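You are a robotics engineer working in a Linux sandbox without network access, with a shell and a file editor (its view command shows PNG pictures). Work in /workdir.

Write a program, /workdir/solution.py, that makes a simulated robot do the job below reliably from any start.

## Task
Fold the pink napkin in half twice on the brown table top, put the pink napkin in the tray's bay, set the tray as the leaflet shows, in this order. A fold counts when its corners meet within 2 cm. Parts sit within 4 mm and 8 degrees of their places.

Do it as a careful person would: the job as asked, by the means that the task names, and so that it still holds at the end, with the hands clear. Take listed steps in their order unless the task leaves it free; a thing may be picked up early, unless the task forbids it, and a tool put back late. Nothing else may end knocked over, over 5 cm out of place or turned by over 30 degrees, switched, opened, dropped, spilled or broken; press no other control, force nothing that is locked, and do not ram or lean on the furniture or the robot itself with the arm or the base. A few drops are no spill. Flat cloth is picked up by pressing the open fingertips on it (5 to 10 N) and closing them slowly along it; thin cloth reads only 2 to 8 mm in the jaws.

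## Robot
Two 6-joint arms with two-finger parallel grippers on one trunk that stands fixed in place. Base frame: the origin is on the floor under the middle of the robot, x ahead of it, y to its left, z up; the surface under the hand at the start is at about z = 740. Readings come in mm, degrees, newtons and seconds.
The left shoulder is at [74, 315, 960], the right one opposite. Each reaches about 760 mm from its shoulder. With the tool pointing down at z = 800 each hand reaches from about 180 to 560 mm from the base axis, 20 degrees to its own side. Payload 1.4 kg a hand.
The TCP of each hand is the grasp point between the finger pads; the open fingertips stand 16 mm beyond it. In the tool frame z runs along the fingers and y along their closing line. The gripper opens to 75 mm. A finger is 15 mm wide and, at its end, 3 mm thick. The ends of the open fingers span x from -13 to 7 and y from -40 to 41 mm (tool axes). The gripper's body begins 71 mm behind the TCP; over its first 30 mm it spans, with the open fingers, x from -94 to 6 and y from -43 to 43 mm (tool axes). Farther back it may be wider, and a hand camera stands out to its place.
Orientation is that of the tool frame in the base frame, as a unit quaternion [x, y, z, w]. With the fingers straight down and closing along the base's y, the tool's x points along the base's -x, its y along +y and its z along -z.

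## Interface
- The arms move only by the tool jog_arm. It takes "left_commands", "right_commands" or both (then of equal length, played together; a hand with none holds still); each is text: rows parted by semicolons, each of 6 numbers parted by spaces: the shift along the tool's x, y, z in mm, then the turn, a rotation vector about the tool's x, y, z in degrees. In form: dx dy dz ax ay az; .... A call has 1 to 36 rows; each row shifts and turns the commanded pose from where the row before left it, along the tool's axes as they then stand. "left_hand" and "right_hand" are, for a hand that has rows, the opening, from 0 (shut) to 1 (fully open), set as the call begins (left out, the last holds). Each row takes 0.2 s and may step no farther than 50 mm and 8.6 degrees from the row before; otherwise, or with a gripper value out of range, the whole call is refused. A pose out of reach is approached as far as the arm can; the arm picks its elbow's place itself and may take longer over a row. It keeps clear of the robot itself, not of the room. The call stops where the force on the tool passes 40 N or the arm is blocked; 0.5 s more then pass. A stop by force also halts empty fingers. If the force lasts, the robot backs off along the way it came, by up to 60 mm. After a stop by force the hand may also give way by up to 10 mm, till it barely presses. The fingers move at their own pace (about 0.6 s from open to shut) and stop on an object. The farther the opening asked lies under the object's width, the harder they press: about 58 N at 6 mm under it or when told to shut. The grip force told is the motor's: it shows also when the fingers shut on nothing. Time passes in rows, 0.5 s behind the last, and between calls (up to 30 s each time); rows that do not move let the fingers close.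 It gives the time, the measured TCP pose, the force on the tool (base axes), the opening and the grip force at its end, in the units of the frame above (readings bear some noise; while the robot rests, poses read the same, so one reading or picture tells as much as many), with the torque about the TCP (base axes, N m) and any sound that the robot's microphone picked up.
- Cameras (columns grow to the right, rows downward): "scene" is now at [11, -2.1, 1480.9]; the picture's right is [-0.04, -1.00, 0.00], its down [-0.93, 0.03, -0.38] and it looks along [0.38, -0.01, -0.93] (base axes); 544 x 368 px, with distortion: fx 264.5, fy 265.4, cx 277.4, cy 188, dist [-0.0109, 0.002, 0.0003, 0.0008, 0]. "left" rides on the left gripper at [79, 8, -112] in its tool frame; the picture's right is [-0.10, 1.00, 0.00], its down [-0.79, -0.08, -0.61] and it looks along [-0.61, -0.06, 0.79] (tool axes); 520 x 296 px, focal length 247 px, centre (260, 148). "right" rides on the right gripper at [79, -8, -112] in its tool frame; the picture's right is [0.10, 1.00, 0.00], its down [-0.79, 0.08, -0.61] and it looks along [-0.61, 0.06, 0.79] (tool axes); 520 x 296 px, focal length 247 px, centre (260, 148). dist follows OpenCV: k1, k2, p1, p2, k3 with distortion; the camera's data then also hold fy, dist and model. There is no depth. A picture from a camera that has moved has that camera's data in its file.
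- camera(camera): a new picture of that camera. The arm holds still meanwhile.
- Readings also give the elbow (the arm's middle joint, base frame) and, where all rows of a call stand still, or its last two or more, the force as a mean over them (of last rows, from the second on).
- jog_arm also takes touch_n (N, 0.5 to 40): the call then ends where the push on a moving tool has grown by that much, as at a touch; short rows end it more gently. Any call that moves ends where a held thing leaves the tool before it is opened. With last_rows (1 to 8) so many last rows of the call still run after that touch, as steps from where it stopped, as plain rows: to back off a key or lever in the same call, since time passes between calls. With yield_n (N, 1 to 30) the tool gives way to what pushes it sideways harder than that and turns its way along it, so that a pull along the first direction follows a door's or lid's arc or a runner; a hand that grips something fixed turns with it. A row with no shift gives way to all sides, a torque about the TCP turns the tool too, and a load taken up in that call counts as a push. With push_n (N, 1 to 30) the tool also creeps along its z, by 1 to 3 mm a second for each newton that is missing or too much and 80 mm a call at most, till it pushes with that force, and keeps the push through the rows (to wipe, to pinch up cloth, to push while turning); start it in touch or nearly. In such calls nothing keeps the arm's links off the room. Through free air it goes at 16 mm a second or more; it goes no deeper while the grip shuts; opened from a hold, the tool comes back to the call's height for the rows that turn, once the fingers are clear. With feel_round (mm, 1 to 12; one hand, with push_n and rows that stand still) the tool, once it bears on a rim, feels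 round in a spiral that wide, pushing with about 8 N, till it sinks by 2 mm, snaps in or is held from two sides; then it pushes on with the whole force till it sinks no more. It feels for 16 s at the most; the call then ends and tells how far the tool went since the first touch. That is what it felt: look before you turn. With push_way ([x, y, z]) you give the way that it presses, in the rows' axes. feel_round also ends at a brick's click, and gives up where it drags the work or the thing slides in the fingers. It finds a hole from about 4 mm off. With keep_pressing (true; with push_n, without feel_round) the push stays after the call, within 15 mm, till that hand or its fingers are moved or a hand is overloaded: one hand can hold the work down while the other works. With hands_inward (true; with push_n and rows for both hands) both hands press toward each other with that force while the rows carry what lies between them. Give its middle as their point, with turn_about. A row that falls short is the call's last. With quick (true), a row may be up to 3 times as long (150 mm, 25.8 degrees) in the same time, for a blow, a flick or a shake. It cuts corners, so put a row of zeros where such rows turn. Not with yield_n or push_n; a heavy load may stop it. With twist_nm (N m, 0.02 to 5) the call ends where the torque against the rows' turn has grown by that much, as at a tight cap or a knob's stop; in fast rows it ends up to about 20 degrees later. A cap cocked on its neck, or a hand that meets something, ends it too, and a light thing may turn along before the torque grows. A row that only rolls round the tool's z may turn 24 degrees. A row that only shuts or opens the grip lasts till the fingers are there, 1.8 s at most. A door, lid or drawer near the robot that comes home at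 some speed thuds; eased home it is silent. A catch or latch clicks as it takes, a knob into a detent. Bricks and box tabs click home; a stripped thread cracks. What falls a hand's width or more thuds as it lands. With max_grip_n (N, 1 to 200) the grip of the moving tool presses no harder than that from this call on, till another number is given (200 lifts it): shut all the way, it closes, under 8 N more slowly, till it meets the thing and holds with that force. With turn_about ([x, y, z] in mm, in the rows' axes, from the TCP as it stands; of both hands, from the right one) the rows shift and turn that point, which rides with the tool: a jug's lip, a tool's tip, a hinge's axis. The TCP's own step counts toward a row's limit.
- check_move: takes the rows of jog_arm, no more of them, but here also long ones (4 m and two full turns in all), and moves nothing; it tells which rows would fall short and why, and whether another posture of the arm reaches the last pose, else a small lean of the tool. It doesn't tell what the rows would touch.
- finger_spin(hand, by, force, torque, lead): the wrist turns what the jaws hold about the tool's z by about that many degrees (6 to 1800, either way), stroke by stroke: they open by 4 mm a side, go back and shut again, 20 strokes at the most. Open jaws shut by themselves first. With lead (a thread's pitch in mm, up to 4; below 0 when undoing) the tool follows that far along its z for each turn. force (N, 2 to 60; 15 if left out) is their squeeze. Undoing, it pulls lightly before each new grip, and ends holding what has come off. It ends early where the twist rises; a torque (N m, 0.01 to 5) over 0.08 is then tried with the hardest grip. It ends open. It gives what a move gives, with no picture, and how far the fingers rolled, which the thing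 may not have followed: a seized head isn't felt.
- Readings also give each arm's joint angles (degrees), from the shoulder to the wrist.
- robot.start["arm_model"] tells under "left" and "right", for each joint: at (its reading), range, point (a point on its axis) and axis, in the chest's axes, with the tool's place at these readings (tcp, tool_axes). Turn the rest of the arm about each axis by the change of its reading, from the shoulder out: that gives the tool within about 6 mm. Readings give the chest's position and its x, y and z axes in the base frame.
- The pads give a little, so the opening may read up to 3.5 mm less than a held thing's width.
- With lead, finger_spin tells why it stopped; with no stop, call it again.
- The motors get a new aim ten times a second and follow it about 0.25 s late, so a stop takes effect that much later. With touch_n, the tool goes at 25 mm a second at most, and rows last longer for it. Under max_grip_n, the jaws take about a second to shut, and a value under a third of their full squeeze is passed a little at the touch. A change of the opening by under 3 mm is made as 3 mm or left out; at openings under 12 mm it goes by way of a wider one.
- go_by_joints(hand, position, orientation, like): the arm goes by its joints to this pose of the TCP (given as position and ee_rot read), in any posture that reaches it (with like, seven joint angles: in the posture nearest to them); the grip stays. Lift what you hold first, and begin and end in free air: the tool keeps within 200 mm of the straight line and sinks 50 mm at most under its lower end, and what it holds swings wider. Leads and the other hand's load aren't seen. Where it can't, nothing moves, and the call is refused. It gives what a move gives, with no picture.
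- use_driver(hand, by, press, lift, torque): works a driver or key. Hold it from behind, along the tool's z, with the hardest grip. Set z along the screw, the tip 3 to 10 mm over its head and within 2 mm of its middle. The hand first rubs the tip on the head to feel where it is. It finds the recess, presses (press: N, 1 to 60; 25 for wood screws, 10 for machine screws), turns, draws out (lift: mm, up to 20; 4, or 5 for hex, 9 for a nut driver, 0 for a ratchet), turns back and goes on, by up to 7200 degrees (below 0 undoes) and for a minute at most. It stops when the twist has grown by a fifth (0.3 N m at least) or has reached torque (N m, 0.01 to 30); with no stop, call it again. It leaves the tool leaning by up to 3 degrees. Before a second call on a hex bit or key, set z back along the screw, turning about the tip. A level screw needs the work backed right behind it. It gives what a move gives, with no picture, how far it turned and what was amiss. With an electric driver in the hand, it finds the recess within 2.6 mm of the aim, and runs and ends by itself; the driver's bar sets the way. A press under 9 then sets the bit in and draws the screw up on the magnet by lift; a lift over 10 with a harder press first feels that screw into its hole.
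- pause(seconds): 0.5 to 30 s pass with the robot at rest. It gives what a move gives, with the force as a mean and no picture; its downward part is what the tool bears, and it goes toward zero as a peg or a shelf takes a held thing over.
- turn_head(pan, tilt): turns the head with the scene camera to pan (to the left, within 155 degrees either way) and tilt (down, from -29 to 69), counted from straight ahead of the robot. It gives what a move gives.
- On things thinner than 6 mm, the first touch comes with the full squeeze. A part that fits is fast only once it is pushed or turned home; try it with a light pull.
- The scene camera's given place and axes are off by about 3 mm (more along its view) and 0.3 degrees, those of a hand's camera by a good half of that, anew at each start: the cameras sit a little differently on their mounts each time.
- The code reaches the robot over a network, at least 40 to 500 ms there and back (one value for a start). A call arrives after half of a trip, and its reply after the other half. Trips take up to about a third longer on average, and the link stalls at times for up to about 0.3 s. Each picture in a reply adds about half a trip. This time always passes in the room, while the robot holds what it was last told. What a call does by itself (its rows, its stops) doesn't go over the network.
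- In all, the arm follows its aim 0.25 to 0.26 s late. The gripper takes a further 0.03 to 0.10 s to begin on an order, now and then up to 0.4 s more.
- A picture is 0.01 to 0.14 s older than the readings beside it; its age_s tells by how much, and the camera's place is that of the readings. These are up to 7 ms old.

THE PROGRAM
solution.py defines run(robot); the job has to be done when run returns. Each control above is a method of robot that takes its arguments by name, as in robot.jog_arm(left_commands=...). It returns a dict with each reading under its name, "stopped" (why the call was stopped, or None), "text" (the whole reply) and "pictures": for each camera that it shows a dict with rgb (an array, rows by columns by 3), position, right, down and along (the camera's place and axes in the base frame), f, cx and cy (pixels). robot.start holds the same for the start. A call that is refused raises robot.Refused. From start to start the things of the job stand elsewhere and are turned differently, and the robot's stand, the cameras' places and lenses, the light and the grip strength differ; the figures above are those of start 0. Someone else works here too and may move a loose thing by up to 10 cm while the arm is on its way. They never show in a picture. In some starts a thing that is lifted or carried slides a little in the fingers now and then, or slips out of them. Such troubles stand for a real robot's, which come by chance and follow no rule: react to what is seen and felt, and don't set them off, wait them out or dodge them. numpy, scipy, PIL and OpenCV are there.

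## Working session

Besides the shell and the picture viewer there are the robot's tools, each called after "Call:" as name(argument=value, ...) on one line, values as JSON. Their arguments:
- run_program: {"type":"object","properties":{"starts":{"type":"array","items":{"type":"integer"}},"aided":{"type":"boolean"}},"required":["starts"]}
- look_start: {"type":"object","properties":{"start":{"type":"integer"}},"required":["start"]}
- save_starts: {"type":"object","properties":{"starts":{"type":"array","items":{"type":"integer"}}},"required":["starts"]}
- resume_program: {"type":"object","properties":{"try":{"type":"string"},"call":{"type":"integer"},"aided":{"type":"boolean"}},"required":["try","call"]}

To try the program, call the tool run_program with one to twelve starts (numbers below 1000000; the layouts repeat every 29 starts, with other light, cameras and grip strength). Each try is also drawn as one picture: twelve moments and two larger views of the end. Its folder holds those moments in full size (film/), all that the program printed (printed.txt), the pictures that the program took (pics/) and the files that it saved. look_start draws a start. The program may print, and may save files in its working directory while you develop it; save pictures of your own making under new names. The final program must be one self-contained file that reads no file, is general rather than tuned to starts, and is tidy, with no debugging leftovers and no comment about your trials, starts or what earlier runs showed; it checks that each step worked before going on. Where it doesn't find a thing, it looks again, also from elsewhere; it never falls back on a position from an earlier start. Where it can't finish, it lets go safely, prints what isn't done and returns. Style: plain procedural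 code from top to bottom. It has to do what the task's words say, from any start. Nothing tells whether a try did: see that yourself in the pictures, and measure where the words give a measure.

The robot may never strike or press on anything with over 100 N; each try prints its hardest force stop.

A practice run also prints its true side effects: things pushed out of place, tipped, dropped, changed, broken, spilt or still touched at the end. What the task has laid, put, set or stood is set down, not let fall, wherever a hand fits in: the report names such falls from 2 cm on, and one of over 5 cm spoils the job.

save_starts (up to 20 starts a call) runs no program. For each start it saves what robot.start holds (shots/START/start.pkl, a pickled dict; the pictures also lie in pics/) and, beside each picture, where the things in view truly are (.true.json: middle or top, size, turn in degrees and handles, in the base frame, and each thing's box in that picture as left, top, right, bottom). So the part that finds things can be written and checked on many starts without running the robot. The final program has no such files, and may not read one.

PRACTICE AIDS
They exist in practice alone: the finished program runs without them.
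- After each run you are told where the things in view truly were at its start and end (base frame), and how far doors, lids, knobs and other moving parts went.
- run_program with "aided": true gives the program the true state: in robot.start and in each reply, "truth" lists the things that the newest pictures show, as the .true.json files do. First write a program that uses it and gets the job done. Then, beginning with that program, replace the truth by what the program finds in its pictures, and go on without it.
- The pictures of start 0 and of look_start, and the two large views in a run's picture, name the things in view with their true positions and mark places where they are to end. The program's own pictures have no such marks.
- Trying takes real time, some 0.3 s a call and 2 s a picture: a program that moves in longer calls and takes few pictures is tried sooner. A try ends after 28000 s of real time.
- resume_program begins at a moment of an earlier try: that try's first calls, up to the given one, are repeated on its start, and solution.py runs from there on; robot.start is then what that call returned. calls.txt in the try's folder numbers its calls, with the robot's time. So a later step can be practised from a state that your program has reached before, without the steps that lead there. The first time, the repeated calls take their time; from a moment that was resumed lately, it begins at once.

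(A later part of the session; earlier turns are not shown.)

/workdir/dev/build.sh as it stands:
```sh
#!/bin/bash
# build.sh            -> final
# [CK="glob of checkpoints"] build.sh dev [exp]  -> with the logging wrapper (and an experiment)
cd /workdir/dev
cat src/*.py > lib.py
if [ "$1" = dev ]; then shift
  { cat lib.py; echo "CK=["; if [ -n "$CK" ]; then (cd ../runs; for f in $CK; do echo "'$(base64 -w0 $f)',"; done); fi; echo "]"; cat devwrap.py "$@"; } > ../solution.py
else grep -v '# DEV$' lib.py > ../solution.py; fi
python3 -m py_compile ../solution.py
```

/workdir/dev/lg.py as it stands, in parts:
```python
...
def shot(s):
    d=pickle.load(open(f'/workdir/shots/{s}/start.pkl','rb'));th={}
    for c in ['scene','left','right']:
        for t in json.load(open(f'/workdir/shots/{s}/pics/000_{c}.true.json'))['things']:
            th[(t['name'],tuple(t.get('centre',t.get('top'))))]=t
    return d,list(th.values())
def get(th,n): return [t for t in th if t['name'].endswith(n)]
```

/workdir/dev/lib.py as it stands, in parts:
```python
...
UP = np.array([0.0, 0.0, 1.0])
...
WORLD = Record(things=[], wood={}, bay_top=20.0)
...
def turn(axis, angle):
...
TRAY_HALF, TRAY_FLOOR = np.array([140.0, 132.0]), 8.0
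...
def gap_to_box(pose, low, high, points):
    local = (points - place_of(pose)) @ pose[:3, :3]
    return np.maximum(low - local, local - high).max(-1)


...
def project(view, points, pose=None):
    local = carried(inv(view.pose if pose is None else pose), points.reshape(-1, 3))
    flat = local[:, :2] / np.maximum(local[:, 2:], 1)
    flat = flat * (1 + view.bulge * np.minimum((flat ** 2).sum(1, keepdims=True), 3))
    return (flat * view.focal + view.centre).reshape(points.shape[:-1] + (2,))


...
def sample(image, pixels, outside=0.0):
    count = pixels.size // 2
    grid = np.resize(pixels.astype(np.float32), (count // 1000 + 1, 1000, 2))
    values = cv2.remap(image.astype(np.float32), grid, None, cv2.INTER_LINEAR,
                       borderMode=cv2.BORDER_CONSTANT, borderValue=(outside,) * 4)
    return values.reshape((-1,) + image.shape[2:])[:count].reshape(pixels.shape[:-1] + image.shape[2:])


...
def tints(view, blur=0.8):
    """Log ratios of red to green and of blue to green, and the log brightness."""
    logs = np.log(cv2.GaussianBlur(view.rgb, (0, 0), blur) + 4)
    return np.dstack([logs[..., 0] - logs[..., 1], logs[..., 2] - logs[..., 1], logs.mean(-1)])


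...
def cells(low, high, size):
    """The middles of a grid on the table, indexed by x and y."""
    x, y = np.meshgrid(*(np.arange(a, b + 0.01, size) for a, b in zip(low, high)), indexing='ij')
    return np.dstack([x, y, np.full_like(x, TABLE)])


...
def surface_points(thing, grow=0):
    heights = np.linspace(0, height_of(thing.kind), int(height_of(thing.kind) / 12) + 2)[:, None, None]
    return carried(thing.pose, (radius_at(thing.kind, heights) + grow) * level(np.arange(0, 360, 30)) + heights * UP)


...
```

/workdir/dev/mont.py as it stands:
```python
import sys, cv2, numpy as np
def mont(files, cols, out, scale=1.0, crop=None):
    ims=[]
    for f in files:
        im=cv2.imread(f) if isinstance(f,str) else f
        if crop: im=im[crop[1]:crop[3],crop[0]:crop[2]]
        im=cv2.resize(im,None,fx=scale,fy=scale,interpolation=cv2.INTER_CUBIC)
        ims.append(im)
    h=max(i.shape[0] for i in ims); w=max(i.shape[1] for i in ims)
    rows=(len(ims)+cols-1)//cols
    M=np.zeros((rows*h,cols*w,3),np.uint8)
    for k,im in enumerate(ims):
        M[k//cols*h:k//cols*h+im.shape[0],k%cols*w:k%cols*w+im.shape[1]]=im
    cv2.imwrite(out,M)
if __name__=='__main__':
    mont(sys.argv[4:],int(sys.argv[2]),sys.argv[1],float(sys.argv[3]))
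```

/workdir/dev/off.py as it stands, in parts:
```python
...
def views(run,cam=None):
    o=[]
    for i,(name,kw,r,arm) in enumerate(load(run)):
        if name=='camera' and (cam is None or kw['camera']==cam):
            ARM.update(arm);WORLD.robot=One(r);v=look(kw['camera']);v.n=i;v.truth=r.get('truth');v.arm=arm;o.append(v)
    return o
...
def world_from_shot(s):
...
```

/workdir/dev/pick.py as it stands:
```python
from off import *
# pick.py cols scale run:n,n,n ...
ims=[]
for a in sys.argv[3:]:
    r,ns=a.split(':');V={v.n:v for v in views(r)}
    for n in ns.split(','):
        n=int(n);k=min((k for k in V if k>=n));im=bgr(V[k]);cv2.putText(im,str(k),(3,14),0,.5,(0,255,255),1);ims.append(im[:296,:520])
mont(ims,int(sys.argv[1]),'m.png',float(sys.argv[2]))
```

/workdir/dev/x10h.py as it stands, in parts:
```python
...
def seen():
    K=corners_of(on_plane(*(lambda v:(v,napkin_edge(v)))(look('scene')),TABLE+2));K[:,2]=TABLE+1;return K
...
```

```bash
cd /workdir/dev; grep -l "flat'" x*.py; cat $(grep -l "flat'" x*.py | tail -1); cat t.py; cat off.py | head -70
```

```text
x27.py
YN,LN,ENTER,LIFT,NLEFT,NFAR,TILT,ARC,YEND,ROLL,PULL,NSHORT,FSHORT,SWEEP,DRAGH,TAUT,FLIPOFF=-20,40,55,42,12,10,30,0.85,-12,-75,75,4,6,15,36,40,12
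def o():
    c=C();return '(%d,%d,%d|%d,%d,%d)'%(*(c[3]-c[0]),*(c[2]-c[1]))
def body(robot):
    restore();truth_world()
    start,width=line_across(napkin_outline(),162);hang=137
    end=flat_pose([380,start[1,3]+10],0)
    G={h:tip_pose([0,s*(width/2-11),1],-90*s,0) for h,s in SIDE.items()}
    for h in SIDE: approach(h,start@G[h],50)
    pinch({h:start@G[h] for h in SIDE});r4('pinched');assert all(holds_cloth(h) for h in SIDE)
    def go(keys,lean,pace=9):
        P={h:eased(h,lines([tool(h)]+[end@shift([b,2*s,z])@leaning(G[h],180,lean) for b,z in keys],pace)) for h,s in SIDE.items()}
        follow(P)
    V={'old':([(162,152)],[(80,80)],[(0,7)]),
       'trail':([(225,180),(215,125)],[(140,115)],[(10,14),(0,7)]),
       'flat':([(225,180),(220,155)],[(130,95)],[(0,7)]),
       'short':([(175,180),(172,135)],[(130,120)],[(0,7)])}
    for k in ('trail','old','flat','short','trail','old','flat','short'):
        a,b,c=V[k]
        go([(100,185),(a[0][0],185)],30,14);s=[o()]
        for keys in (a,b,c):
            go(keys,30);s.append(o())
            if keys is b and WORLD.robot.n<92: look('left')
        dbg(k,*s,TRUTH['napkin']['top_z']-740)
from off import *
exec(open('x25.py').read().split('def body')[0],L.__dict__)
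for s in [int(a) for a in sys.argv[1:]] or range(29):
    nap=world_from_shot(s);WORLD.things=[t for t in WORLD.things if t.kind!='rose'];t0=time.time()
    o=np.concatenate([np.linspace(a,b,60) for a,b in zip(nap,np.roll(nap,-1,0))]);L.napkin_outline=lambda:o
    out=[];L.dbg=lambda *a: out.append(a[1:]) if a[0]=='lay' else 0;P=[]
    L.lift_and_lay=lambda p,w,d:P.append(p)
    turn_napkin_over()
    if P[0]:
        e=flat_pose(out[0][0],out[0][0][2]);nap=carried(e,np.array([[-250,162,0],[-250,-162,0],[20,-162,0],[20,162,0.]]));o=np.concatenate([np.linspace(a,b,60) for a,b in zip(nap,np.roll(nap,-1,0))])
        try: first_fold();e=flat_pose(out[1][0],out[1][0][2]);out.append(hold_room(e@shift([-10,-162,0])).round())
        except (TypeError,IndexError): out.append('FAIL')
    print(s,str(out).replace('array','').replace('np.int64','').replace('np.float64','').replace(' ',''),'%.1f'%(time.time()-t0))
import sys; sys.path.insert(0,'/workdir/dev')
import lib as L, numpy as np, pickle, cv2, json, copy, time
from lib import *
from mont import mont
from lg import shot, get
np.set_printoptions(precision=1,suppress=True,linewidth=170)
L.dbg=lambda *a: print(*[('%.1f'%x if isinstance(x,float) else x) for x in a])
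class One:
    def __init__(s,r): s.r=r
    def camera(s,camera): return s.r
def load(run): return pickle.load(open(f'/workdir/runs/{run}/log.pkl','rb'))
def views(run,cam=None):
    o=[]
    for i,(name,kw,r,arm) in enumerate(load(run)):
        if name=='camera' and (cam is None or kw['camera']==cam):
            ARM.update(arm);WORLD.robot=One(r);v=look(kw['camera']);v.n=i;v.truth=r.get('truth');v.arm=arm;o.append(v)
    return o
def shotview(s,cam='scene'):
    d,th=shot(s);start_arms(d);WORLD.robot=One(d);return look(cam),th
def bgr(v,k=1): return cv2.resize(v.rgb[...,::-1].astype(np.uint8),None,fx=k,fy=k,interpolation=cv2.INTER_CUBIC)
def dots(im,px,k=1,c=(0,255,0),r=1):
    for p in np.reshape(px,(-1,2)):
        if abs(p).max()<5000: cv2.circle(im,tuple(((p+.5)*k-.5).round().astype(int).tolist()),r,c,-1)
    return im
def world_from_shot(s):
    "truth world of a saved start; hands parked"
    d,th=shot(s);start_arms(d)
    for h in SIDE: ARM[h].joints=joints_for(h,parking_pose(h))
    WORLD.things=[];nap=None
    for t in th:
        kind=t['name'].split()[-1];c=np.array(t.get('centre',t.get('top')))
        if kind in PROFILE: WORLD.things.append(Record(kind=kind,pose=shift(c)@turn(Z,t['yaw'])@turn(Y,t['tilt'])@shift([0,0,-height_of(kind)/2])))
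        if kind=='tray': WORLD.tray=shift([*c[:2],TABLE])@turn(Z,t['yaw']+90)
        if kind=='napkin': nap=np.array(t['own_corners'])
    lf=[t for t in th if t['name']=='leaflet']
    WORLD.leaflet=shift([*lf[0]['centre'][:2],TABLE])@turn(Z,lf[0]['yaw']+90)@shift([-96,0,0]) if lf else shift([nap[:,0].max()+25,nap[:,1].mean(),TABLE])
    WORLD.table_front=WORLD.tray[0,3]-180
    return nap
def truth_things(truth):
    o=[]
    for t in truth or []:
        kind=t['name'].split()[-1];c=np.array(t.get('centre',t.get('top')))
        if kind in PROFILE: o.append(Record(kind=kind,c=c,pose=shift(c)@turn(Z,t['yaw'])@turn(Y,t['tilt'])@shift([0,0,-height_of(kind)/2])))
        if kind=='tray': WORLD.tray=shift([*c[:2],TABLE])@turn(Z,t['yaw']+90)
    WORLD.leaflet=shift([900,0,740]);WORLD.things=o
    return o
def draw(v,t,pose,k=2,im=None,c=(0,255,0)):
    im=bgr(v,k) if im is None else im
    p,n,m=seen_outline(v,t,pose)
    return dots(im,project(v,carried(pose,p)),k,c,1) if len(p) else im
def crop(im,v,t,pose,k,size=420):
    c=project(v,carried(pose,np.array([[0,0,height_of(t.kind)/2]])))[0]*k
    return cv2.getRectSubPix(im,(size,size),tuple(c.astype(float)))
```

```bash
cd /workdir/runs; grep -hE "lay|free|laid|pinched|line|strip|folded|in bay|end |MAX" 055_start{12,20,21}/dbg.txt 057_start{2,19}/dbg.txt | cut -c1-150 | head -70
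```

```text
#38 t76 lay [614.1 -55.9  -0. ] [-6  0] 0
#52 t113 pinched c0 [400 102 752] c3 [262   1 -11] c1 [ -13 -320  -11] c2-c1 [285  -2   2] top 22.0 [1.6, 1.8]
#54 t129 laid c0 [604 103 753] c3 [-234    7  -12] c1 [  -3 -309  -12] c2-c1 [-242   -7    0] top 28.0 [1.6, 1.8]
#60 t147 free c0 [584 102 744] c3 [-214    8   -3] c1 [  26 -305   -2] c2-c1 [-252  -10   -1] top 19.0 [15.4, 15.9]
#61 t147 lay [380.5 -30.4  -1.2] [0 0] 30
#77 t189 pinched c0 [562 102 741] c3 [-177    6    0] c1 [  30 -305    1] c2-c1 [-214  -12   -1] top 24.0 [2.3, 2.3]
#79 t199 laid c0 [520 129 741] c3 [-56  -6   0] c1 [  -9 -307    9] c2-c1 [-24 -15  -9] top 22.0 [2.3, 2.3]
#85 t219 free c0 [520 130 741] c3 [-56  -7   0] c1 [  -9 -307   10] c2-c1 [-25 -16 -10] top 16.0 [16.1, 16.3]
#86 t219 strip [ 358.6 -186.9   -2.7] A [151.8  17.   11.  127.6  -0.2   1. ] room 16.8
#108 t267 end -30.6 231.1 true [-66.9 234.1   1. ] tips [ 25.5 -43.5 122.8 -50.6]
#111 t276 landed c0 [498  25 741] x [  0  -5   1 -56] y [  0 -10 -14   4] z [ 0 29 31 -1] MAX 67.8 top 39.0 [1.8, 2.1]
#113 t281 open c0 [500  26 741] x [  0  -3   1 -57] y [ 0 17  9  4] z [ 0  0 14  0] MAX 59.9 top 30.0 [13.8, 14.0]
#117 t292 folded c0 [500  26 741] x [  0  -3   1 -57] y [ 0 17  9  4] z [ 0  0 14  0] MAX 59.9 top 30.0 [13.8, 14.0]
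#124 t306 anchored c0 [500  26 741] x [  0  -3   1 -57] y [ 0 16  9  5] z [ 0  0 14  0] MAX 59.8 top 30.0 [0.0, 14.0]
#137 t330 scooped c0 [499  26 741] x [  0   1   0 -56] y [ 0 10  3  4] z [ 0  0 16  0] MAX 58.2 top 34.0 [0.0, 4.4]
#141 t338 half c0 [ 526 -151  741] x [  0   0  -2 -56] y [ 0  4 -3  7] z [ 0  0 16  0] MAX 57.2 top 70.0 [0.0, 4.1]
#143 t343 there c0 [ 557 -323  749] x [  0  -1   0 -58] y [  0   2 -10   9] z [ 0  0 16  0] MAX 63.1 top 50.0 [0.0, 4.4]
#145 t352 SHORT ['right hand out of reach, approached as far as the arm can: row 9 (row 9: joint 4 at its end (1 is at the shoulder); short by 9.0 mm 
#150 t364 in bay c0 [ 557 -322  749] x [  0   0   2 -58] y [  0   2 -11   8] z [ 0  0 14  0] MAX 64.5 top 39.0 [0.0, 16.3]
#38 t80 lay [563.9  40.7  -0. ] [0 0] 0
#50 t110 pinched c0 [368 201 763] c3 [273  13 -22] c1 [   2 -284  -22] c2-c1 [282 -26   2] top 26.0 [1.7, 1.4]
#52 t126 laid c0 [553 209 757] c3 [-227   18  -16] c1 [  -4 -285  -16] c2-c1 [-252  -18    0] top 25.0 [1.7, 1.4]
#58 t143 free c0 [534 207 742] c3 [-209   20   -1] c1 [  13 -282   -1] c2-c1 [-250  -19    0] top 19.0 [15.7, 15.5]
#59 t143 lay [381.2  78.9  -3.2] [0 0] 30
#73 t175 pinched c0 [500 210 750] c3 [-156   15   -9] c1 [  34 -294   -1] c2-c1 [-216  -13   -8] top 28.0 [1.4, 1.9]
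#75 t186 laid c0 [513 245 742] c3 [-46 -13  -1] c1 [   0 -308   12] c2-c1 [-27 -19 -13] top 22.0 [1.4, 1.9]
#81 t204 free c0 [514 246 742] c3 [-47 -13  -1] c1 [  -2 -308   12] c2-c1 [-27 -19 -13] top 24.0 [15.5, 15.8]
#82 t204 strip [354.3 -71.4  -6. ] A [155.8  25.8  14.  131.    4.1   1. ] room 16.8
#111 t261 end -32.9 177.1 true [-75.7 244.2   1.5] tips [ 26.6 -40.6 124.6 -48.9]
#116 t276 open c0 [494 158 742] x [  0  -6   4 -48] y [  0 -56 -64  -6] z [ 0  3 13 -1] MAX 79.1 top 34.0 [13.9, 14.0]
#120 t287 folded c0 [494 158 742] x [  0  -6   4 -48] y [  0 -56 -64  -6] z [ 0  3 13 -1] MAX 79.1 top 34.0 [13.9, 14.0]
#131 t305 anchored c0 [494 158 742] x [  0  -6   4 -48] y [  0 -56 -64  -6] z [ 0  3 13 -1] MAX 79.1 top 33.0 [0.0, 14.0]
#147 t333 scooped c0 [494 158 742] x [  0  -7  -6 -48] y [  0 -57 -67  -6] z [ 0  1 14 -1] MAX 75.6 top 32.0 [0.0, 3.6]
#151 t341 half c0 [485   4 741] x [  0   1   6 -48] y [  0 -65 -81  -9] z [ 0  2 19  0] MAX 92.0 top 70.0 [0.0, 2.4]
#159 t364 in bay c0 [ 483 -164  750] c3 [-48  -1  -1] c1 [  2 -63   4] c2-c1 [ 14 -30   9] top 33.0 [0.0, 16.6]
#38 t78 lay [614.1  -3.5   0. ] [-6  0] 0
#49 t109 pinched c0 [401 162 750] c3 [264  -4  -9] c1 [ -14 -320   -9] c2-c1 [280  -7   2] top 24.0 [1.9, 1.7]
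#51 t125 laid c0 [593 163 744] c3 [-226   -4   -3] c1 [   8 -315   -2] c2-c1 [-238  -12   -1] top 27.0 [1.9, 1.7]
#57 t143 free c0 [534 175 743] c3 [-174  -16   -2] c1 [  65 -309   -1] c2-c1 [-228  -30   -1] top 17.0 [15.9, 15.7]
#58 t143 lay [378.6  14.7   3.3] [0 0] 30
#77 t183 pinched c0 [514 169 742] c3 [-131   -7   -1] c1 [  66 -303    0] c2-c1 [-189  -26   -1] top 30.0 [2.3, 2.3]
#79 t194 laid c0 [493 199 741] c3 [  7 -15   0] c1 [  35 -311    0] c2-c1 [-30 -15   0] top 25.0 [2.3, 2.2]
#85 t213 free c0 [498 200 741] c3 [  5 -16   0] c1 [  29 -312    0] c2-c1 [-31 -14   0] top 17.0 [16.3, 16.2]
#86 t213 strip [ 377.5 -138.4    5. ] A [151.2  13.4   1.  119.1   2.1   1. ] room 16.8
#108 t267 end -14.1 236.4 true [-21.2 240.1   1.5] tips [ 23.9 -41.8 124.2 -50.1]
#111 t276 landed c0 [499 108 741] x [ 0 -6 -9  4] y [  0 -26 -28 -17] z [ 0 31 27  0] MAX 40.9 top 41.0 [1.8, 2.3]
#113 t286 open c0 [498 108 742] x [  0 -24 -17   5] y [  0   7   0 -17] z [ 0 -1 11 -1] MAX 37.6 top 29.0 [13.8, 14.3]
#117 t299 folded c0 [498 108 742] x [  0 -24 -17   5] y [  0   7   0 -17] z [ 0 -1 11 -1] MAX 37.6 top 29.0 [13.8, 14.3]
#128 t316 anchored c0 [497 108 741] x [  0 -25 -18   6] y [  0   7   0 -17] z [ 0  0 13  0] MAX 39.2 top 29.0 [0.0, 14.3]
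#142 t338 scooped c0 [498 107 741] x [  0 -25 -18   5] y [  0   7   0 -18] z [ 0  0 12  0] MAX 39.1 top 30.0 [0.0, 11.7]
#146 t346 half c0 [521 -83 741] x [  0 -24 -14   5] y [  0   7   0 -19] z [0 0 7 0] MAX 38.9 top 65.0 [0.0, 11.6]
#148 t352 there c0 [ 547 -254  750] x [  0 -22 -11   3] y [  0   3  -6 -12] z [ 0  0  7 -1] MAX 29.2 top 39.0 [0.0, 11.3]
#150 t357 SHORT ['right hand out of reach, approached as far as the arm can: row 13 (row 13: joint 4 at its end (1 is at the shoulder); short by 7.0 m
#155 t369 in bay c0 [ 547 -271  750] x [  0 -23 -13   3] y [  0   1  -8 -12] z [ 0  0  9 -1] MAX 29.1 top 35.0 [0.0, 16.1]
#38 t73 line [348.6 -42.4   0.5] 317.2
#38 t73 lay [537.  -40.7   0.5] [0 0] 0
#51 t106 pinched c0 [306 120 741] c3 [284  -2   0] c1 [   5 -323    0] c2-c1 [283  -2   1] top 25.0 [1.9, 2.2]
#54 t122 laid c0 [492 120 741] c3 [-188   -5    0] c1 [  -2 -323    1] c2-c1 [-189   -4   -1] top 23.0 [1.9, 2.2]
#60 t139 free c0 [489 117 741] c3 [-185   -2    0] c1 [   0 -321    1] c2-c1 [-188   -3   -1] top 16.0 [15.8, 16.2]
#61 t139 line [463.7 -48.7   0.2] 320.2 depth 254.0
#61 t139 lay [379.9 -32.9   0.2] [-6  0] 30
#76 t177 pinched c0 [472 116 752] c3 [-142   -1  -11] c1 [  -2 -319   -5] c2-c1 [-145   -6   -6] top 24.0 [2.2, 2.2]
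#79 t189 laid c0 [519 137 741] c3 [-27 -10   0] c1 [   7 -320    0] c2-c1 [-30  -6   0] top 19.0 [2.2, 2.2]
#85 t207 free c0 [519 137 741] c3 [-27 -10   0] c1 [   7 -320    0] c2-c1 [-30  -6   0] top 15.0 [16.1, 16.2]
#38 t88 line [ 282.2 -104.9   -2.3] 319.0
#38 t88 lay [ 520.1 -106.4   -2.3] [-6  0] 0
#50 t127 pinched c0 [256  60 741] c3 [280 -11   0] c1 [ -10 -321    0] c2-c1 [283 -13   1] top 30.0 [1.8, 2.1]
#53 t144 laid c0 [491  61 741] c3 [-193    2    0] c1 [ -16 -320    1] c2-c1 [-190   -1   -1] top 24.0 [1.8, 2.3]
#59 t163 free c0 [487  60 741] c3 [-189    3    0] c1 [ -13 -317    1] c2-c1 [-188   -3   -1] top 15.0 [15.6, 16.4]
#60 t163 line [ 444.3 -110.    -1.9] 321.2 depth 254.5
```

```bash
cd /workdir/runs; cat 058_start2/dbg.txt 059_start20/dbg.txt | cut -c1-150; grep -hE "lay|free|laid|pinched|line" 057_start{12,20}/dbg.txt | cut -c1-150; ls 058_start2/pics 059_start20/pics
```

```text
#79 t176 pinched c0 [472 115 751] c3 [-135   12  -10] c1 [   2 -317   -9] c2-c1 [-177    9   -1] top 24.0 [1.8, 0.0]
#84 t191 trail (48,-20,-133|-111,117,-1) (51,-62,-99|-111,118,-1) (98,-35,-83|-113,120,-1) (109,-23,44|-143,88,-1) 62.0
#89 t204 old (32,-33,-135|-143,81,-1) (32,-35,-134|-143,80,-1) (94,-53,-58|-145,81,-1) (121,-39,36|-148,81,-1) 55.0
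#93 t219 flat (17,-28,-138|-109,114,-1) (12,-34,-138|-113,117,-1) (97,-70,-67|-112,117,-1) (118,-71,45|-147,82,0) 53.0
#97 t233 short (33,-29,-138|-149,75,0) (24,-38,-131|-150,78,0) (62,-58,-102|-148,78,0) (121,-57,42|-152,69,0) 46.0
#101 t249 trail (14,-29,-139|-127,90,0) (36,-57,-118|-129,90,0) (96,-40,-99|-130,89,0) (113,-32,61|-153,63,0) 62.0
#105 t262 old (33,-20,-138|-155,63,0) (30,-29,-138|-155,64,0) (101,-53,-48|-155,64,0) (125,-35,33|-158,58,0) 56.0
#109 t277 flat (4,-22,-131|-127,82,-1) (18,-42,-118|-129,80,-2) (44,-87,-15|-129,80,-2) (61,-68,38|-152,53,-1) 61.0
#113 t291 short (14,-58,-89|-150,61,0) (0,-91,-36|-150,60,0) (21,-91,-21|-149,60,0) (70,-71,28|-154,52,0) 56.0
#77 t185 pinched c0 [491 215 741] c3 [-184  -20    0] c1 [ -15 -318    1] c2-c1 [-158  -25   -1] top 25.0 [2.3, 2.3]
#82 t201 trail (-13,-9,-4|-24,-12,-8) (-30,-7,0|-20,-12,0) (-7,-7,0|-4,-12,1) (-4,-8,-1|-2,-12,0) 22.0
#87 t215 old (-16,-8,-3|-13,-13,-7) (-7,-9,-5|-23,-14,-8) (-12,-8,-1|-9,-12,0) (-4,-10,-1|-3,-12,0) 21.0
#92 t230 flat (-25,-9,-4|-14,-13,-7) (-15,-8,-5|-14,-13,-7) (-3,-9,-1|-6,-12,0) (-3,-9,-1|-2,-12,0) 21.0
#96 t245 short (-25,-9,-4|-12,-13,-7) (-19,-9,0|-24,-13,0) (-13,-9,0|-15,-12,0) (-3,-9,-1|-3,-13,0) 21.0
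#100 t261 trail (-22,-7,-5|-12,-13,-7) (-15,-10,0|-19,-11,0) (-6,-8,0|-6,-12,1) (-3,-8,-1|-2,-12,0) 22.0
#104 t274 old (-19,-8,-4|-14,-13,-7) (-12,-9,-4|-12,-12,-7) (-10,-7,-1|-4,-11,0) (-4,-9,-1|-2,-11,0) 20.0
#108 t290 flat (-21,-7,-4|-16,-13,-7) (-7,-10,-3|-15,-13,-7) (-2,-9,-1|-4,-12,0) (-2,-9,-1|-2,-12,0) 21.0
#112 t304 short (-25,-8,-3|-19,-13,-7) (-21,-10,0|-26,-13,0) (-16,-9,0|-16,-12,0) (-3,-9,-1|-3,-11,0) 20.0
#38 t74 line [422.1 -60.1  -0.1] 318.6
#38 t74 lay [587.  -60.5  -0.1] [-6  0] 0
#56 t115 pinched c0 [399 104 741] c3 [263  -1   0] c1 [  -5 -319    0] c2-c1 [277  -6   2] top 27.0 [1.2, 2.3]
#59 t132 laid c0 [564 103 756] c3 [-217    6  -15] c1 [ -12 -319  -14] c2-c1 [-222    2   -1] top 21.0 [1.2, 2.3]
#65 t150 free c0 [540 104 741] c3 [-193    5    0] c1 [  10 -318    1] c2-c1 [-219    0   -1] top 20.0 [16.1, 16.3]
#66 t150 line [500.  -61.9  -2.1] 316.7 depth 273.3
#66 t150 lay [380.9 -33.6  -2.1] [0 0] 30
#83 t190 pinched c0 [519  99 742] c3 [-154    9   -1] c1 [  18 -316   -1] c2-c1 [-188    2    0] top 26.0 [1.8, 2.3]
#86 t202 laid c0 [531 126 741] c3 [-29 -11   0] c1 [ -13 -314    1] c2-c1 [ -2 -12   0] top 22.0 [1.8, 2.3]
#92 t221 free c0 [532 126 741] c3 [-30 -11   0] c1 [ -14 -314    1] c2-c1 [ -2 -12   0] top 18.0 [15.9, 16.3]
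#38 t79 line [398.3  43.8   1.8] 318.2
#38 t79 lay [536.9  48.2   0. ] [0 0] 0
#50 t113 pinched c0 [367 211 741] c3 [273 -13   0] c1 [  -6 -320    0] c2-c1 [274 -16   1] top 27.0 [2.3, 1.4]
#53 t130 laid c0 [505 218 742] c3 [-222  -20   -1] c1 [ -14 -318    3] c2-c1 [-196  -25   -4] top 22.0 [2.3, 1.4]
#59 t147 free c0 [504 216 741] c3 [-221  -23    0] c1 [  -7 -319    1] c2-c1 [-196  -27   -1] top 18.0 [16.3, 15.5]
#60 t147 line [454.1  34.7   3.7] 321.3 depth 269.2
#60 t147 lay [378.6  54.    0. ] [0 0] 30
#72 t180 pinched c0 [488 217 741] c3 [-181  -22    0] c1 [ -11 -319    1] c2-c1 [-158  -26   -1] top 31.0 [2.3, 2.2]
#75 t192 laid c0 [521 225 741] c3 [-32 -11   0] c1 [   2 -314    1] c2-c1 [  0 -12   1] top 20.0 [2.3, 2.2]
#81 t211 free c0 [521 225 741] c3 [-32 -11   0] c1 [   2 -314    1] c2-c1 [  0 -12   1] top 18.0 [16.3, 16.1]
058_start2/pics:
081_scene.json
081_scene.png
107_left.json
107_left.png
113_left.json
113_left.png

059_start20/pics:
079_scene.json
079_scene.png
105_left.json
105_left.png
111_left.json
111_left.png
117_left.json
117_left.png
```

```bash
cd /workdir/dev; cat > t11.py <<'E'
from off import *
for s in range(29):
    nap=world_from_shot(s)
    o=np.concatenate([np.linspace(a,b,60) for a,b in zip(nap,np.roll(nap,-1,0))])
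    left=o[:,1].max();near=o[:,0].min();far=o[:,0].max();right=o[:,1].min()
    out=[]
    for t in WORLD.things:
        p=surface_points(t).reshape(-1,3);g=p[:,1].min()-left
        if g<80: out.append('%s %d@%d'%(t.kind[:2],g,p[p[:,1].argmin(),0]-near))
    lf=gap_to_box(WORLD.leaflet @ turn(Y, 36), [0, -215, -20], [200, 215, 335], o+5*UP).min()
    tr=gap_to_box(WORLD.tray,[*-TRAY_HALF,-9],[*TRAY_HALF,30],o+5*UP).min()
    print(s,'x%d(+%d) y%d lf%d tr%d'%(near,near-WORLD.table_front,(left+right)/2,lf,tr),'|',', '.join(out))
E
./build.sh dev; python3 t11.py
```

```text
0 x258(+38) y107 lf23 tr34 | fl 30@161, va 50@31, bo 78@341, ro -61@-22
1 x216(+46) y-3 lf6 tr18 | sl 7@-14, bo 18@60, ro 77@8
2 x290(+20) y-43 lf24 tr38 | fl 53@128, sl 36@27
3 x208(+38) y57 lf42 tr34 | sl 14@36, bo 47@349, ro -28@211
4 x383(+63) y-5 lf23 tr19 | sl 69@3, fl 25@170
5 x217(+-3) y-51 lf24 tr25 | fl 25@368, bo 23@209
6 x400(+80) y49 lf23 tr28 | sl 66@44, fl 43@210, bo 21@131
7 x336(+66) y106 lf24 tr37 | fl 6@33, sl 79@12, va 24@230, bo 34@157
8 x357(+37) y-6 lf23 tr16 | fl 67@217, sl 21@-14
9 x308(+38) y-92 lf23 tr34 | fl 50@221, bo 55@308, ro -39@35
10 x308(+38) y-92 lf23 tr34 | sl 66@394, va 17@176, fl -36@380, ro -16@-10
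11 x258(+38) y57 lf23 tr34 | fl 24@102, sl 37@-1, fl 40@256
12 x364(+44) y-60 lf24 tr20 | sl 60@390, fl 46@26
13 x278(+8) y-35 lf23 tr44 | fl 6@168, va 23@335, fl 78@202
14 x358(+38) y-92 lf23 tr34 | fl 47@158, bo 53@299, ro 24@18
15 x194(+24) y9 lf23 tr36 | sl 77@353, fl 21@259, bo 48@110
16 x358(+38) y7 lf23 tr34 | sl 54@303, fl 26@7, bo 59@394, ro -61@212
17 x258(+38) y-92 lf23 tr34 | sl 50@91, fl 54@-14, ro -50@62
18 x334(+14) y-1 lf24 tr29 | bo 67@194
19 x229(+9) y-106 lf23 tr18 | fl 27@81, sl 50@460
20 x335(+65) y50 lf24 tr29 | va 37@-32, bo 19@317
21 x365(+45) y-5 lf23 tr21 | fl 79@233, sl 76@140
22 x358(+38) y107 lf23 tr34 | fl 17@210, bo 63@379, ro -12@47
23 x258(+38) y-92 lf23 tr34 | va 14@-4, fl 9@58, ro 31@204
24 x366(+96) y-45 lf23 tr34 | sl 41@-37, fl 41@58
25 x258(+38) y7 lf55 tr34 | fl 39@65, sl 43@379, va 55@236, ro -74@226
26 x306(+86) y-51 lf23 tr27 | sl 53@34, va 72@-31, fl 54@347, bo 56@139
27 x208(+38) y-42 lf11 tr34 | sl 21@83, fl 45@389, ro -2@211
28 x358(+38) y57 lf23 tr34 | sl 19@76, fl 53@200, bo 54@313, ro -89@160
```

```bash
cd /workdir/dev; ls ../runs/055_start{12,20,21}/pics/*.png | awk -F/ '{printf "%s:%s ",$3,$5}' | sed 's/055_start//g; s/.png//g'; python3 mont.py m.png 3 1 $(for s in 12 20 21; do ls ../runs/055_start$s/pics/*.png | awk -F/ '{n=$5+0; if(n>=105&&n<=125)print}' | head -3; done)
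```

```text
12:000_left 12:000_right 12:000_scene 12:006_scene 12:009_left 12:011_left 12:014_left 12:016_left 12:019_left 12:021_left 12:024_left 12:029_right 12:032_right 12:034_right 12:037_right 12:039_right 12:042_right 12:044_right 12:048_scene 12:079_scene 12:109_scene 12:134_scene 12:137_right 12:145_scene 12:166_right 12:170_right 12:172_right 12:181_scene 20:000_left 20:000_right 20:000_scene 20:006_scene 20:008_left 20:011_left 20:013_left 20:016_left 20:018_left 20:021_left 20:024_left 20:030_right 20:032_right 20:035_right 20:037_right 20:040_right 20:042_right 20:045_right 20:049_scene 20:078_scene 20:106_scene 20:139_scene 20:142_right 20:150_scene 20:178_right 20:183_right 20:185_right 20:193_scene 21:000_left 21:000_right 21:000_scene 21:006_scene 21:008_left 21:011_left 21:014_left 21:016_left 21:019_left 21:021_left 21:024_left 21:030_right 21:032_right 21:035_right 21:037_right 21:040_right 21:042_right 21:045_right 21:049_scene 21:076_scene 21:109_scene 21:134_scene 21:137_right 21:146_scene 21:172_right 21:176_right 21:179_right 21:187_scene 
```

```bash
cd /workdir/dev; python3 pick.py 3 1 055_start12:134,137,145 055_start20:139,142,150 055_start21:134,137,146
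```

```text
(no output)
```

View /workdir/dev/m.png

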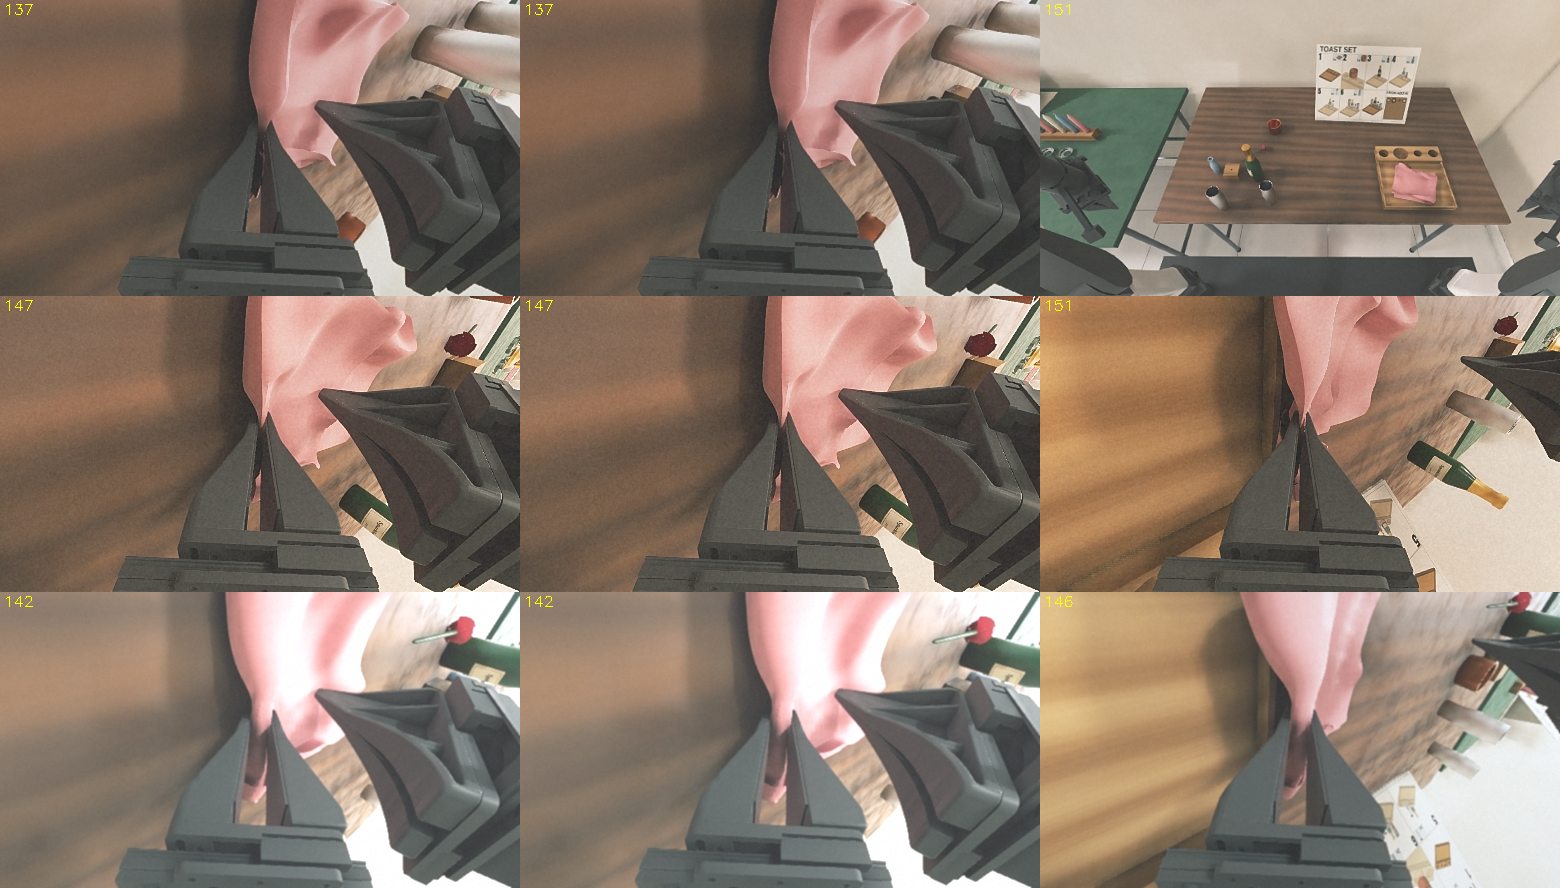

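```bash
cd /workdir/runs; python3 ../dev/mont.py ../dev/m.png 3 1 055_start12/pics/{134_scene,137_right,145_scene}.png 055_start20/pics/{139_scene,142_right,150_scene}.png 055_start21/pics/{134_scene,137_right,146_scene}.png
```

```text
(no output)
```

View /workdir/dev/m.png

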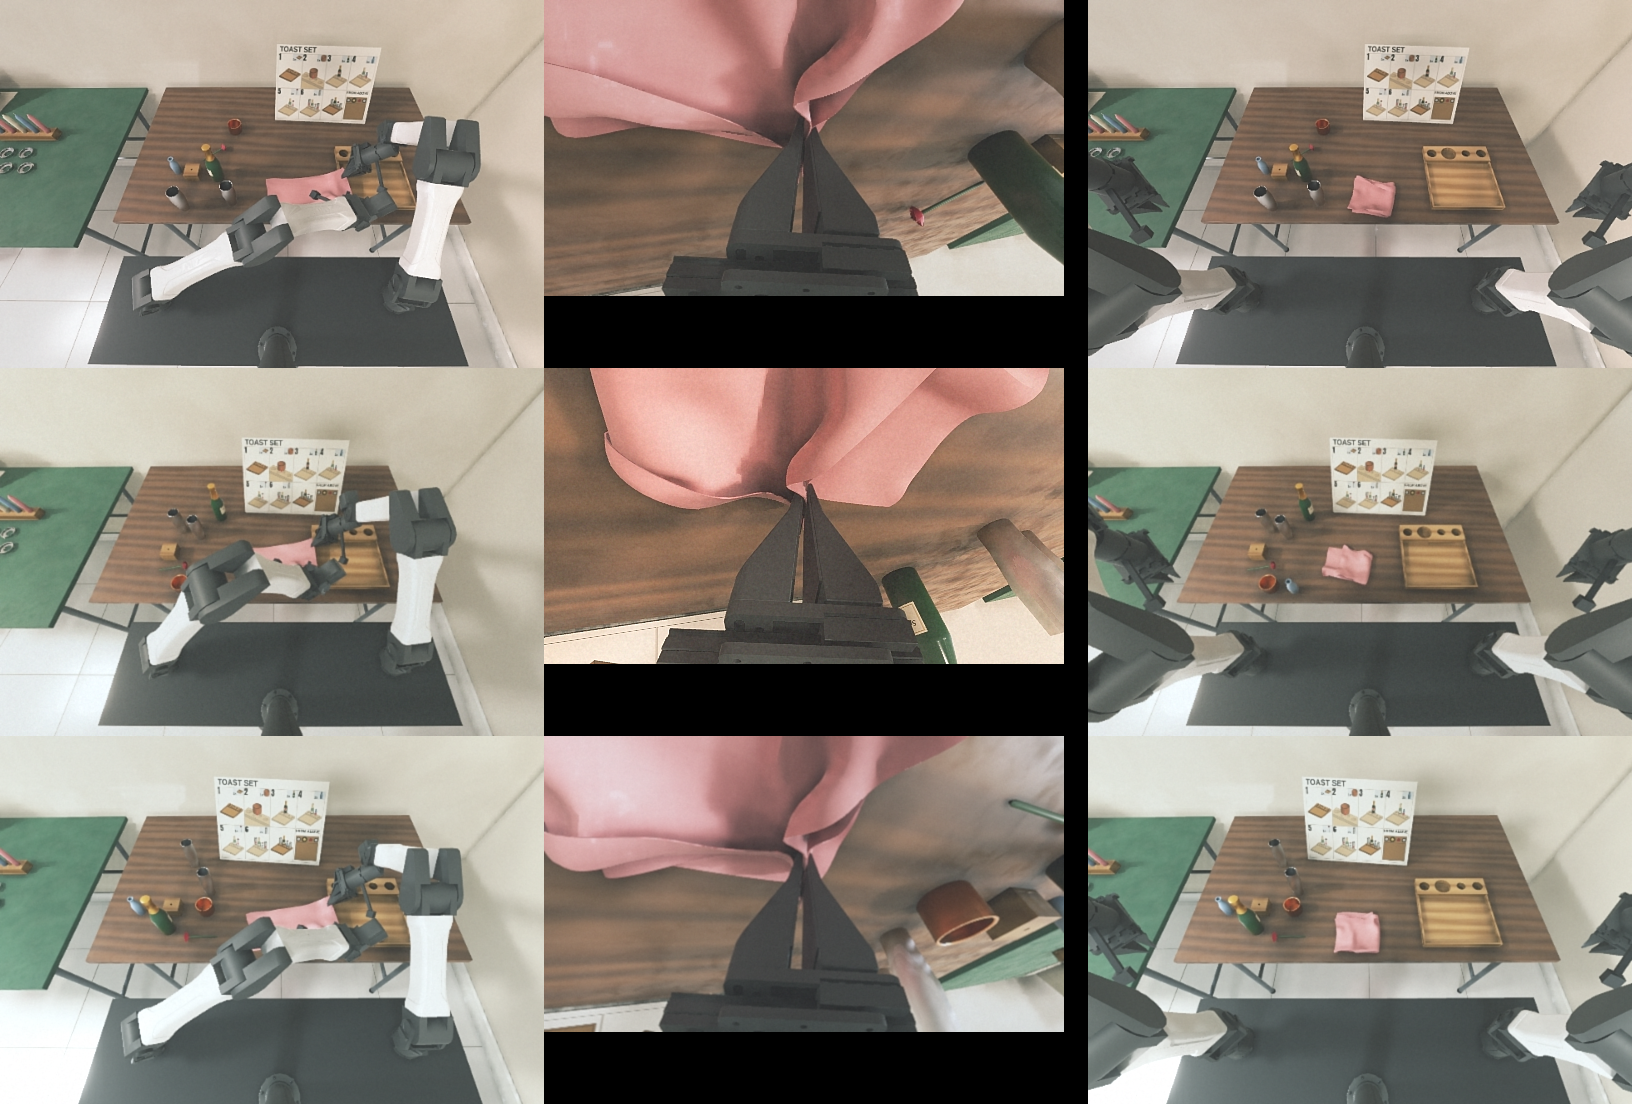

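```bash
cd /workdir/dev; grep -h "survey [0-9]* [a-z]" ../runs/06[345]*/dbg.txt | cut -d' ' -f4- | sort | uniq | head -30 | tr '\n' ';'; echo; python3 - <<'E'
from off import *
for s in (0,1,5,12,13,19,24,26):
    d,th=shot(s)
    T=[t for t in th if 'table' in t['name']];tr=[t for t in th if t['name'].endswith('tray')][0]
    print(s,[(t['name'],t.get('top'),t.get('size'),t.get('yaw')) for t in T],tr['centre'])
print([ (t['name'],{k:v for k,v in t.items() if k in('size','tilt')}) for t in th])
E
```

```text
101 va 0.01/0.58;152 bo 0.32/0.51;
0 [('brown table top', [590.0, 100.0, 740.0], [1280.0, 740.0], -90.0)] [400.0, -225.0, 754.0]
1 [('brown table top', [540.0, 0.0, 740.0], [1280.0, 740.0], -90.0)] [350.0, -325.0, 754.0]
5 [('brown table top', [590.0, -50.0, 740.0], [1280.0, 740.0], -90.0)] [400.0, -375.0, 754.0]
12 [('brown table top', [690.0, -50.0, 740.0], [1280.0, 740.0], -90.0)] [500.0, -375.0, 754.0]
13 [('brown table top', [640.0, -50.0, 740.0], [1280.0, 740.0], -90.0)] [450.0, -375.0, 754.0]
19 [('brown table top', [590.0, -100.0, 740.0], [1280.0, 740.0], -90.0)] [400.0, -425.0, 754.0]
24 [('brown table top', [640.0, -50.0, 740.0], [1280.0, 740.0], -90.0)] [450.0, -375.0, 754.0]
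26 [('brown table top', [590.0, -50.0, 740.0], [1280.0, 740.0], -90.0)] [400.0, -375.0, 754.0]
[('pink napkin', {}), ('brown table top', {'size': [1280.0, 740.0]}), ("tray's bay", {'size': [250.0, 196.0]}), ('toasting flute', {'size': [47.0, 45.0, 118.0], 'tilt': 0}), ('copper bottle sleeve', {'size': [61.0, 61.0, 44.0], 'tilt': 0}), ('slim vase', {'size': [32.0, 32.0, 84.0], 'tilt': 0}), ('toasting flute', {'size': [47.0, 45.0, 118.0], 'tilt': 0}), ('small sparkling wine bottle', {'size': [52.0, 52.0, 184.0], 'tilt': 0}), ('silk rose', {'size': [34.0, 34.0, 116.0], 'tilt': 83}), ('rose block', {'size': [56.0, 56.0, 43.0], 'tilt': 0}), ('oak toast tray', {'size': [264.0, 280.0, 28.0], 'tilt': 0})]
```

```bash
cd /workdir/dev; grep -h "fittings" ../runs/06[2345]*/dbg.txt | grep "^#[0-9] " | sed 's/[][]/ /g' | awk '{printf "%d/%d ", $4-($11-180), $NF}'; echo; cat > t12.py <<'E'
from off import *
import glob
ims=[];seen=set()
for r in sorted(glob.glob('../runs/06[2-5]*'))+sorted(glob.glob('../runs/055*')):
    run=r.split('/')[-1]
    if run[4:] in seen: continue
    seen.add(run[4:])
    v=views(run,'scene')[0];T=[t for t in v.truth if 'table' in t['name']][0]['top']
    red,blue,bright=np.moveaxis(tints(v),-1,0)
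    grid=cells((60,-900),(1200,950),4)
    warm=np.clip(sample(red-blue,project(v,grid),0.2),0.1,0.4)
    rows=np.median(warm[:,130:330],1);i=2+(rows[4:]-rows[:-4])[:110].argmax()
    cols=np.median(warm[i+10:i+170],0);rise=cols[4:]-cols[:-4];j=2+(rise[:-320]-rise[320:]).argmax()
    print(run[4:],(grid[i,j,:2]-(np.array(T[:2])-[370,640])).astype(int),end='; ')
E
python3 t12.py
```

```text
-14/311 -12/289 -80/293 -83/271 -16/273 -84/300 -31/272 -16/277 -84/299 -30/272 -12/304 -84/308 -16/279 -12/300 -84/302 
start17 [-8  8]; start26 [-12  10]; start2 [30  6]; start20 [-10  -2]; start21 [-8  8]; start7 [-10  16]; start11 [48  2]; start12 [-8 10]; start22 [-12   4]; start15 [22  8]; start19 [-16   4]; start5 [-8  6]; 
```

```bash
cd /workdir/dev; cat > t12.py <<'E'
from off import *
import glob
ims=[];seen=set()
TABLE_HALF=np.array([370,640])
for r in sorted(glob.glob('../runs/06[0-5]*'))+sorted(glob.glob('../runs/05*')):
    run=r.split('/')[-1]
    if run[4:] in seen: continue
    try: v=views(run,'scene')[0];T=[t for t in v.truth if 'table' in t['name']][0]['top']
    except Exception: continue
    if v.n>12: continue
    seen.add(run[4:])
    red,blue,bright=np.moveaxis(tints(v),-1,0)
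    grid, patch = cells((40,-1000),(1240,1000),4), cells(-TABLE_HALF-20,TABLE_HALF+20,4)
    beyond=(abs(patch[...,:2])-TABLE_HALF).max(-1)
    inside,outside=(beyond<0)&(beyond>-24),beyond>0
    for im in (np.clip(red,0.05,0.25),):
        warm=sample(im,project(v,grid),0.1)
        score=cv2.filter2D(warm,-1,inside/inside.sum()-outside/outside.sum(),borderType=cv2.BORDER_REPLICATE)
        print(run[4:],(grid.reshape(-1,3)[score.argmax()]-T)[:2].astype(int),'%.2f'%score.max(),end='; ')
E
python3 t12.py
```

```text
start18 [-10   4] 0.08; start2 [32  6] 0.03; start20 [-4 -2] 0.07; start17 [-6  4] 0.06; start26 [-10   6] 0.06; start21 [-6  0] 0.05; start7 [-8  8] 0.06; start11 [-2  6] 0.05; start12 [-10   6] 0.06; start22 [-10   4] 0.09; start15 [20  4] 0.08; start19 [-10   4] 0.05; start5 [-2  2] 0.06; 
```

```bash
cd /workdir/dev; python3 - <<'E'
s=open('t12.py').read()
s=s.replace("for im in (np.clip(red,0.05,0.25),):","m=np.median(red[100:200,160:400]);o=[]\n    for im in (np.clip(red,0.05,0.25)-0.1*np.clip(bright,4.2,5.2),np.clip(red,m-.25,m-.1),np.clip(red-blue,0.05,.3)-0.2*bright, np.minimum(red-m,-0.08)-0.15*np.maximum(bright,np.median(bright[100:200,160:400]))):")
s=s.replace("warm=sample(im,project(v,grid),0.1)","warm=sample(im,project(v,grid),float(np.median(im)))")
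s=s.replace("        print(run[4:],(grid.reshape(-1,3)[score.argmax()]-T)[:2].astype(int),'%.2f'%score.max(),end='; ')","        o.append((grid.reshape(-1,3)[score.argmax()]-T)[:2].astype(int).tolist())\n    print(run[4:],o)")
open('t12.py','w').write(s)
E
python3 t12.py
```

```text
start18 [[-10, 0], [-18, 12], [-14, 4], [-14, 96]]
start2 [[-8, 6], [-80, 14], [-8, 6], [-12, 102]]
start20 [[-4, -2], [-80, 86], [-8, -2], [-12, 94]]
start17 [[-6, 4], [-22, 96], [-6, 8], [-10, 104]]
start26 [[-6, 2], [-26, 94], [-10, 6], [-14, 102]]
start21 [[-6, 0], [-130, 88], [-6, 0], [-14, 100]]
start7 [[-8, 8], [-80, 92], [-8, 0], [-12, 104]]
start11 [[-2, 2], [-26, 94], [-6, 2], [-10, 102]]
start12 [[-10, 2], [-130, 94], [-10, 6], [-14, 102]]
start22 [[-10, 4], [-14, 8], [-14, 4], [-14, 4]]
start15 [[20, 4], [16, 92], [16, 4], [16, 100]]
start19 [[-10, 0], [-34, 88], [-14, 4], [-18, 96]]
start5 [[-2, 2], [-18, 94], [-6, 6], [-10, 102]]
```

```bash
cd /workdir/runs; for r in 065*; do echo "== $r"; grep -E "lags|D touch|CYCLE" $r/dbg.txt | awk '/CYCLE/{k=$4} /lags/{l=$0} /touch/{sub(/.*lags/,"",l); gsub(/ +/," ",l); print k, l, $5,$6,$7}'; done
```

```text
== 065_start11
sleeve  [1.1 1.6 0.5 1.9 0.2 1. 1.1 3.9 6. ] 6(-14,-4,0 t1) 
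sleeve  [ 0.2 -0.6 1.7 -0.3 -0.3 1.2 2.8 5.1] 6(-15,-2,0 t0) 
sleeve  [-1.5 -2.5 1.2 0.2 -0.4 1.8] 5(-14,-4,0 t0) 
vase  [-2.5 -0.7 -2.4 0.2 2.9] 4(-14,0,0 t1) 
vase  [ 0.7 0.6 0.3 -0. -1. 0.7 2.9] 5(-13,1,0 t2) 
vase  [-1.2 0.8 -1.3 1. -0.8 1.8 4. ] 5(-12,0,0 t3) 
== 065_start12
vase  [-2.7 -0.1 -2.6 -1.3 1.6] 3(-16,2,0 t1) 
vase  [3.6 5.6 7. 6.8 5. 4.6 5.8 7.2 9.2] 3(-10,3,0 t1) 
vase  [-1.6 1.5 0.7 0.4 0.4 1.9 3.3] 4(-13,4,0 t3) 
== 065_start2
sleeve  [2.4 2.2 2.2 2.4 1.7 2.3 3.5 6. ] 1(-11,-2,0 t1) 
sleeve  [-1.1 0.6 1.1 1.7 2.2 4.1] 4(-12,1,0 t1) 
== 065_start21
vase  [3.9 3.8 3.3 1.9 4.8 6.7] 2(-12,3,0 t2) 
vase  [2.1 4.6 2.3 3.4 2.1 1.4 3.9 6.4] 4(-10,3,0 t2) 
vase  [ 0.6 0.3 0.7 -0.7 1.9 3.9] 4(-12,3,0 t3) 
flute  [2.2 4.4 3.3 3.4 3.9 6.6] 0(-7,-1,0 t1) 
flute  [ 1.4 -1.3 -0. 0.7 3. ] 1(-11,-1,0 t1) 
flute  [-0.2 -1.8 -3.1 0.5 1.6] 3(-13,-3,0 t0) 
== 065_start22
flute  [ 2.5 -1.5 1.5 -1.5 1.2 1.5 0.4 2.5] 6(-15,-7,1 t2) 
flute  [0.5 2.6 3.9 6. ] -6(-15,-4,14 t1) 
flute  [-0.9 -0.1 1.4 -1.6 0.2 -1.4 0.8 3.3] 11(-14,1,-8 t20) 
== 065_start7
sleeve  [ 1.6 0.8 -0.1 2.1 4.5] -1(-6,-3,0 t0) 
sleeve  [-0.3 -1.1 1.4 3.5] -1(-8,-1,0 t0) 
sleeve  [1. 0.2 0.1 2.5 4.7] -2(-9,0,0 t0) 
```

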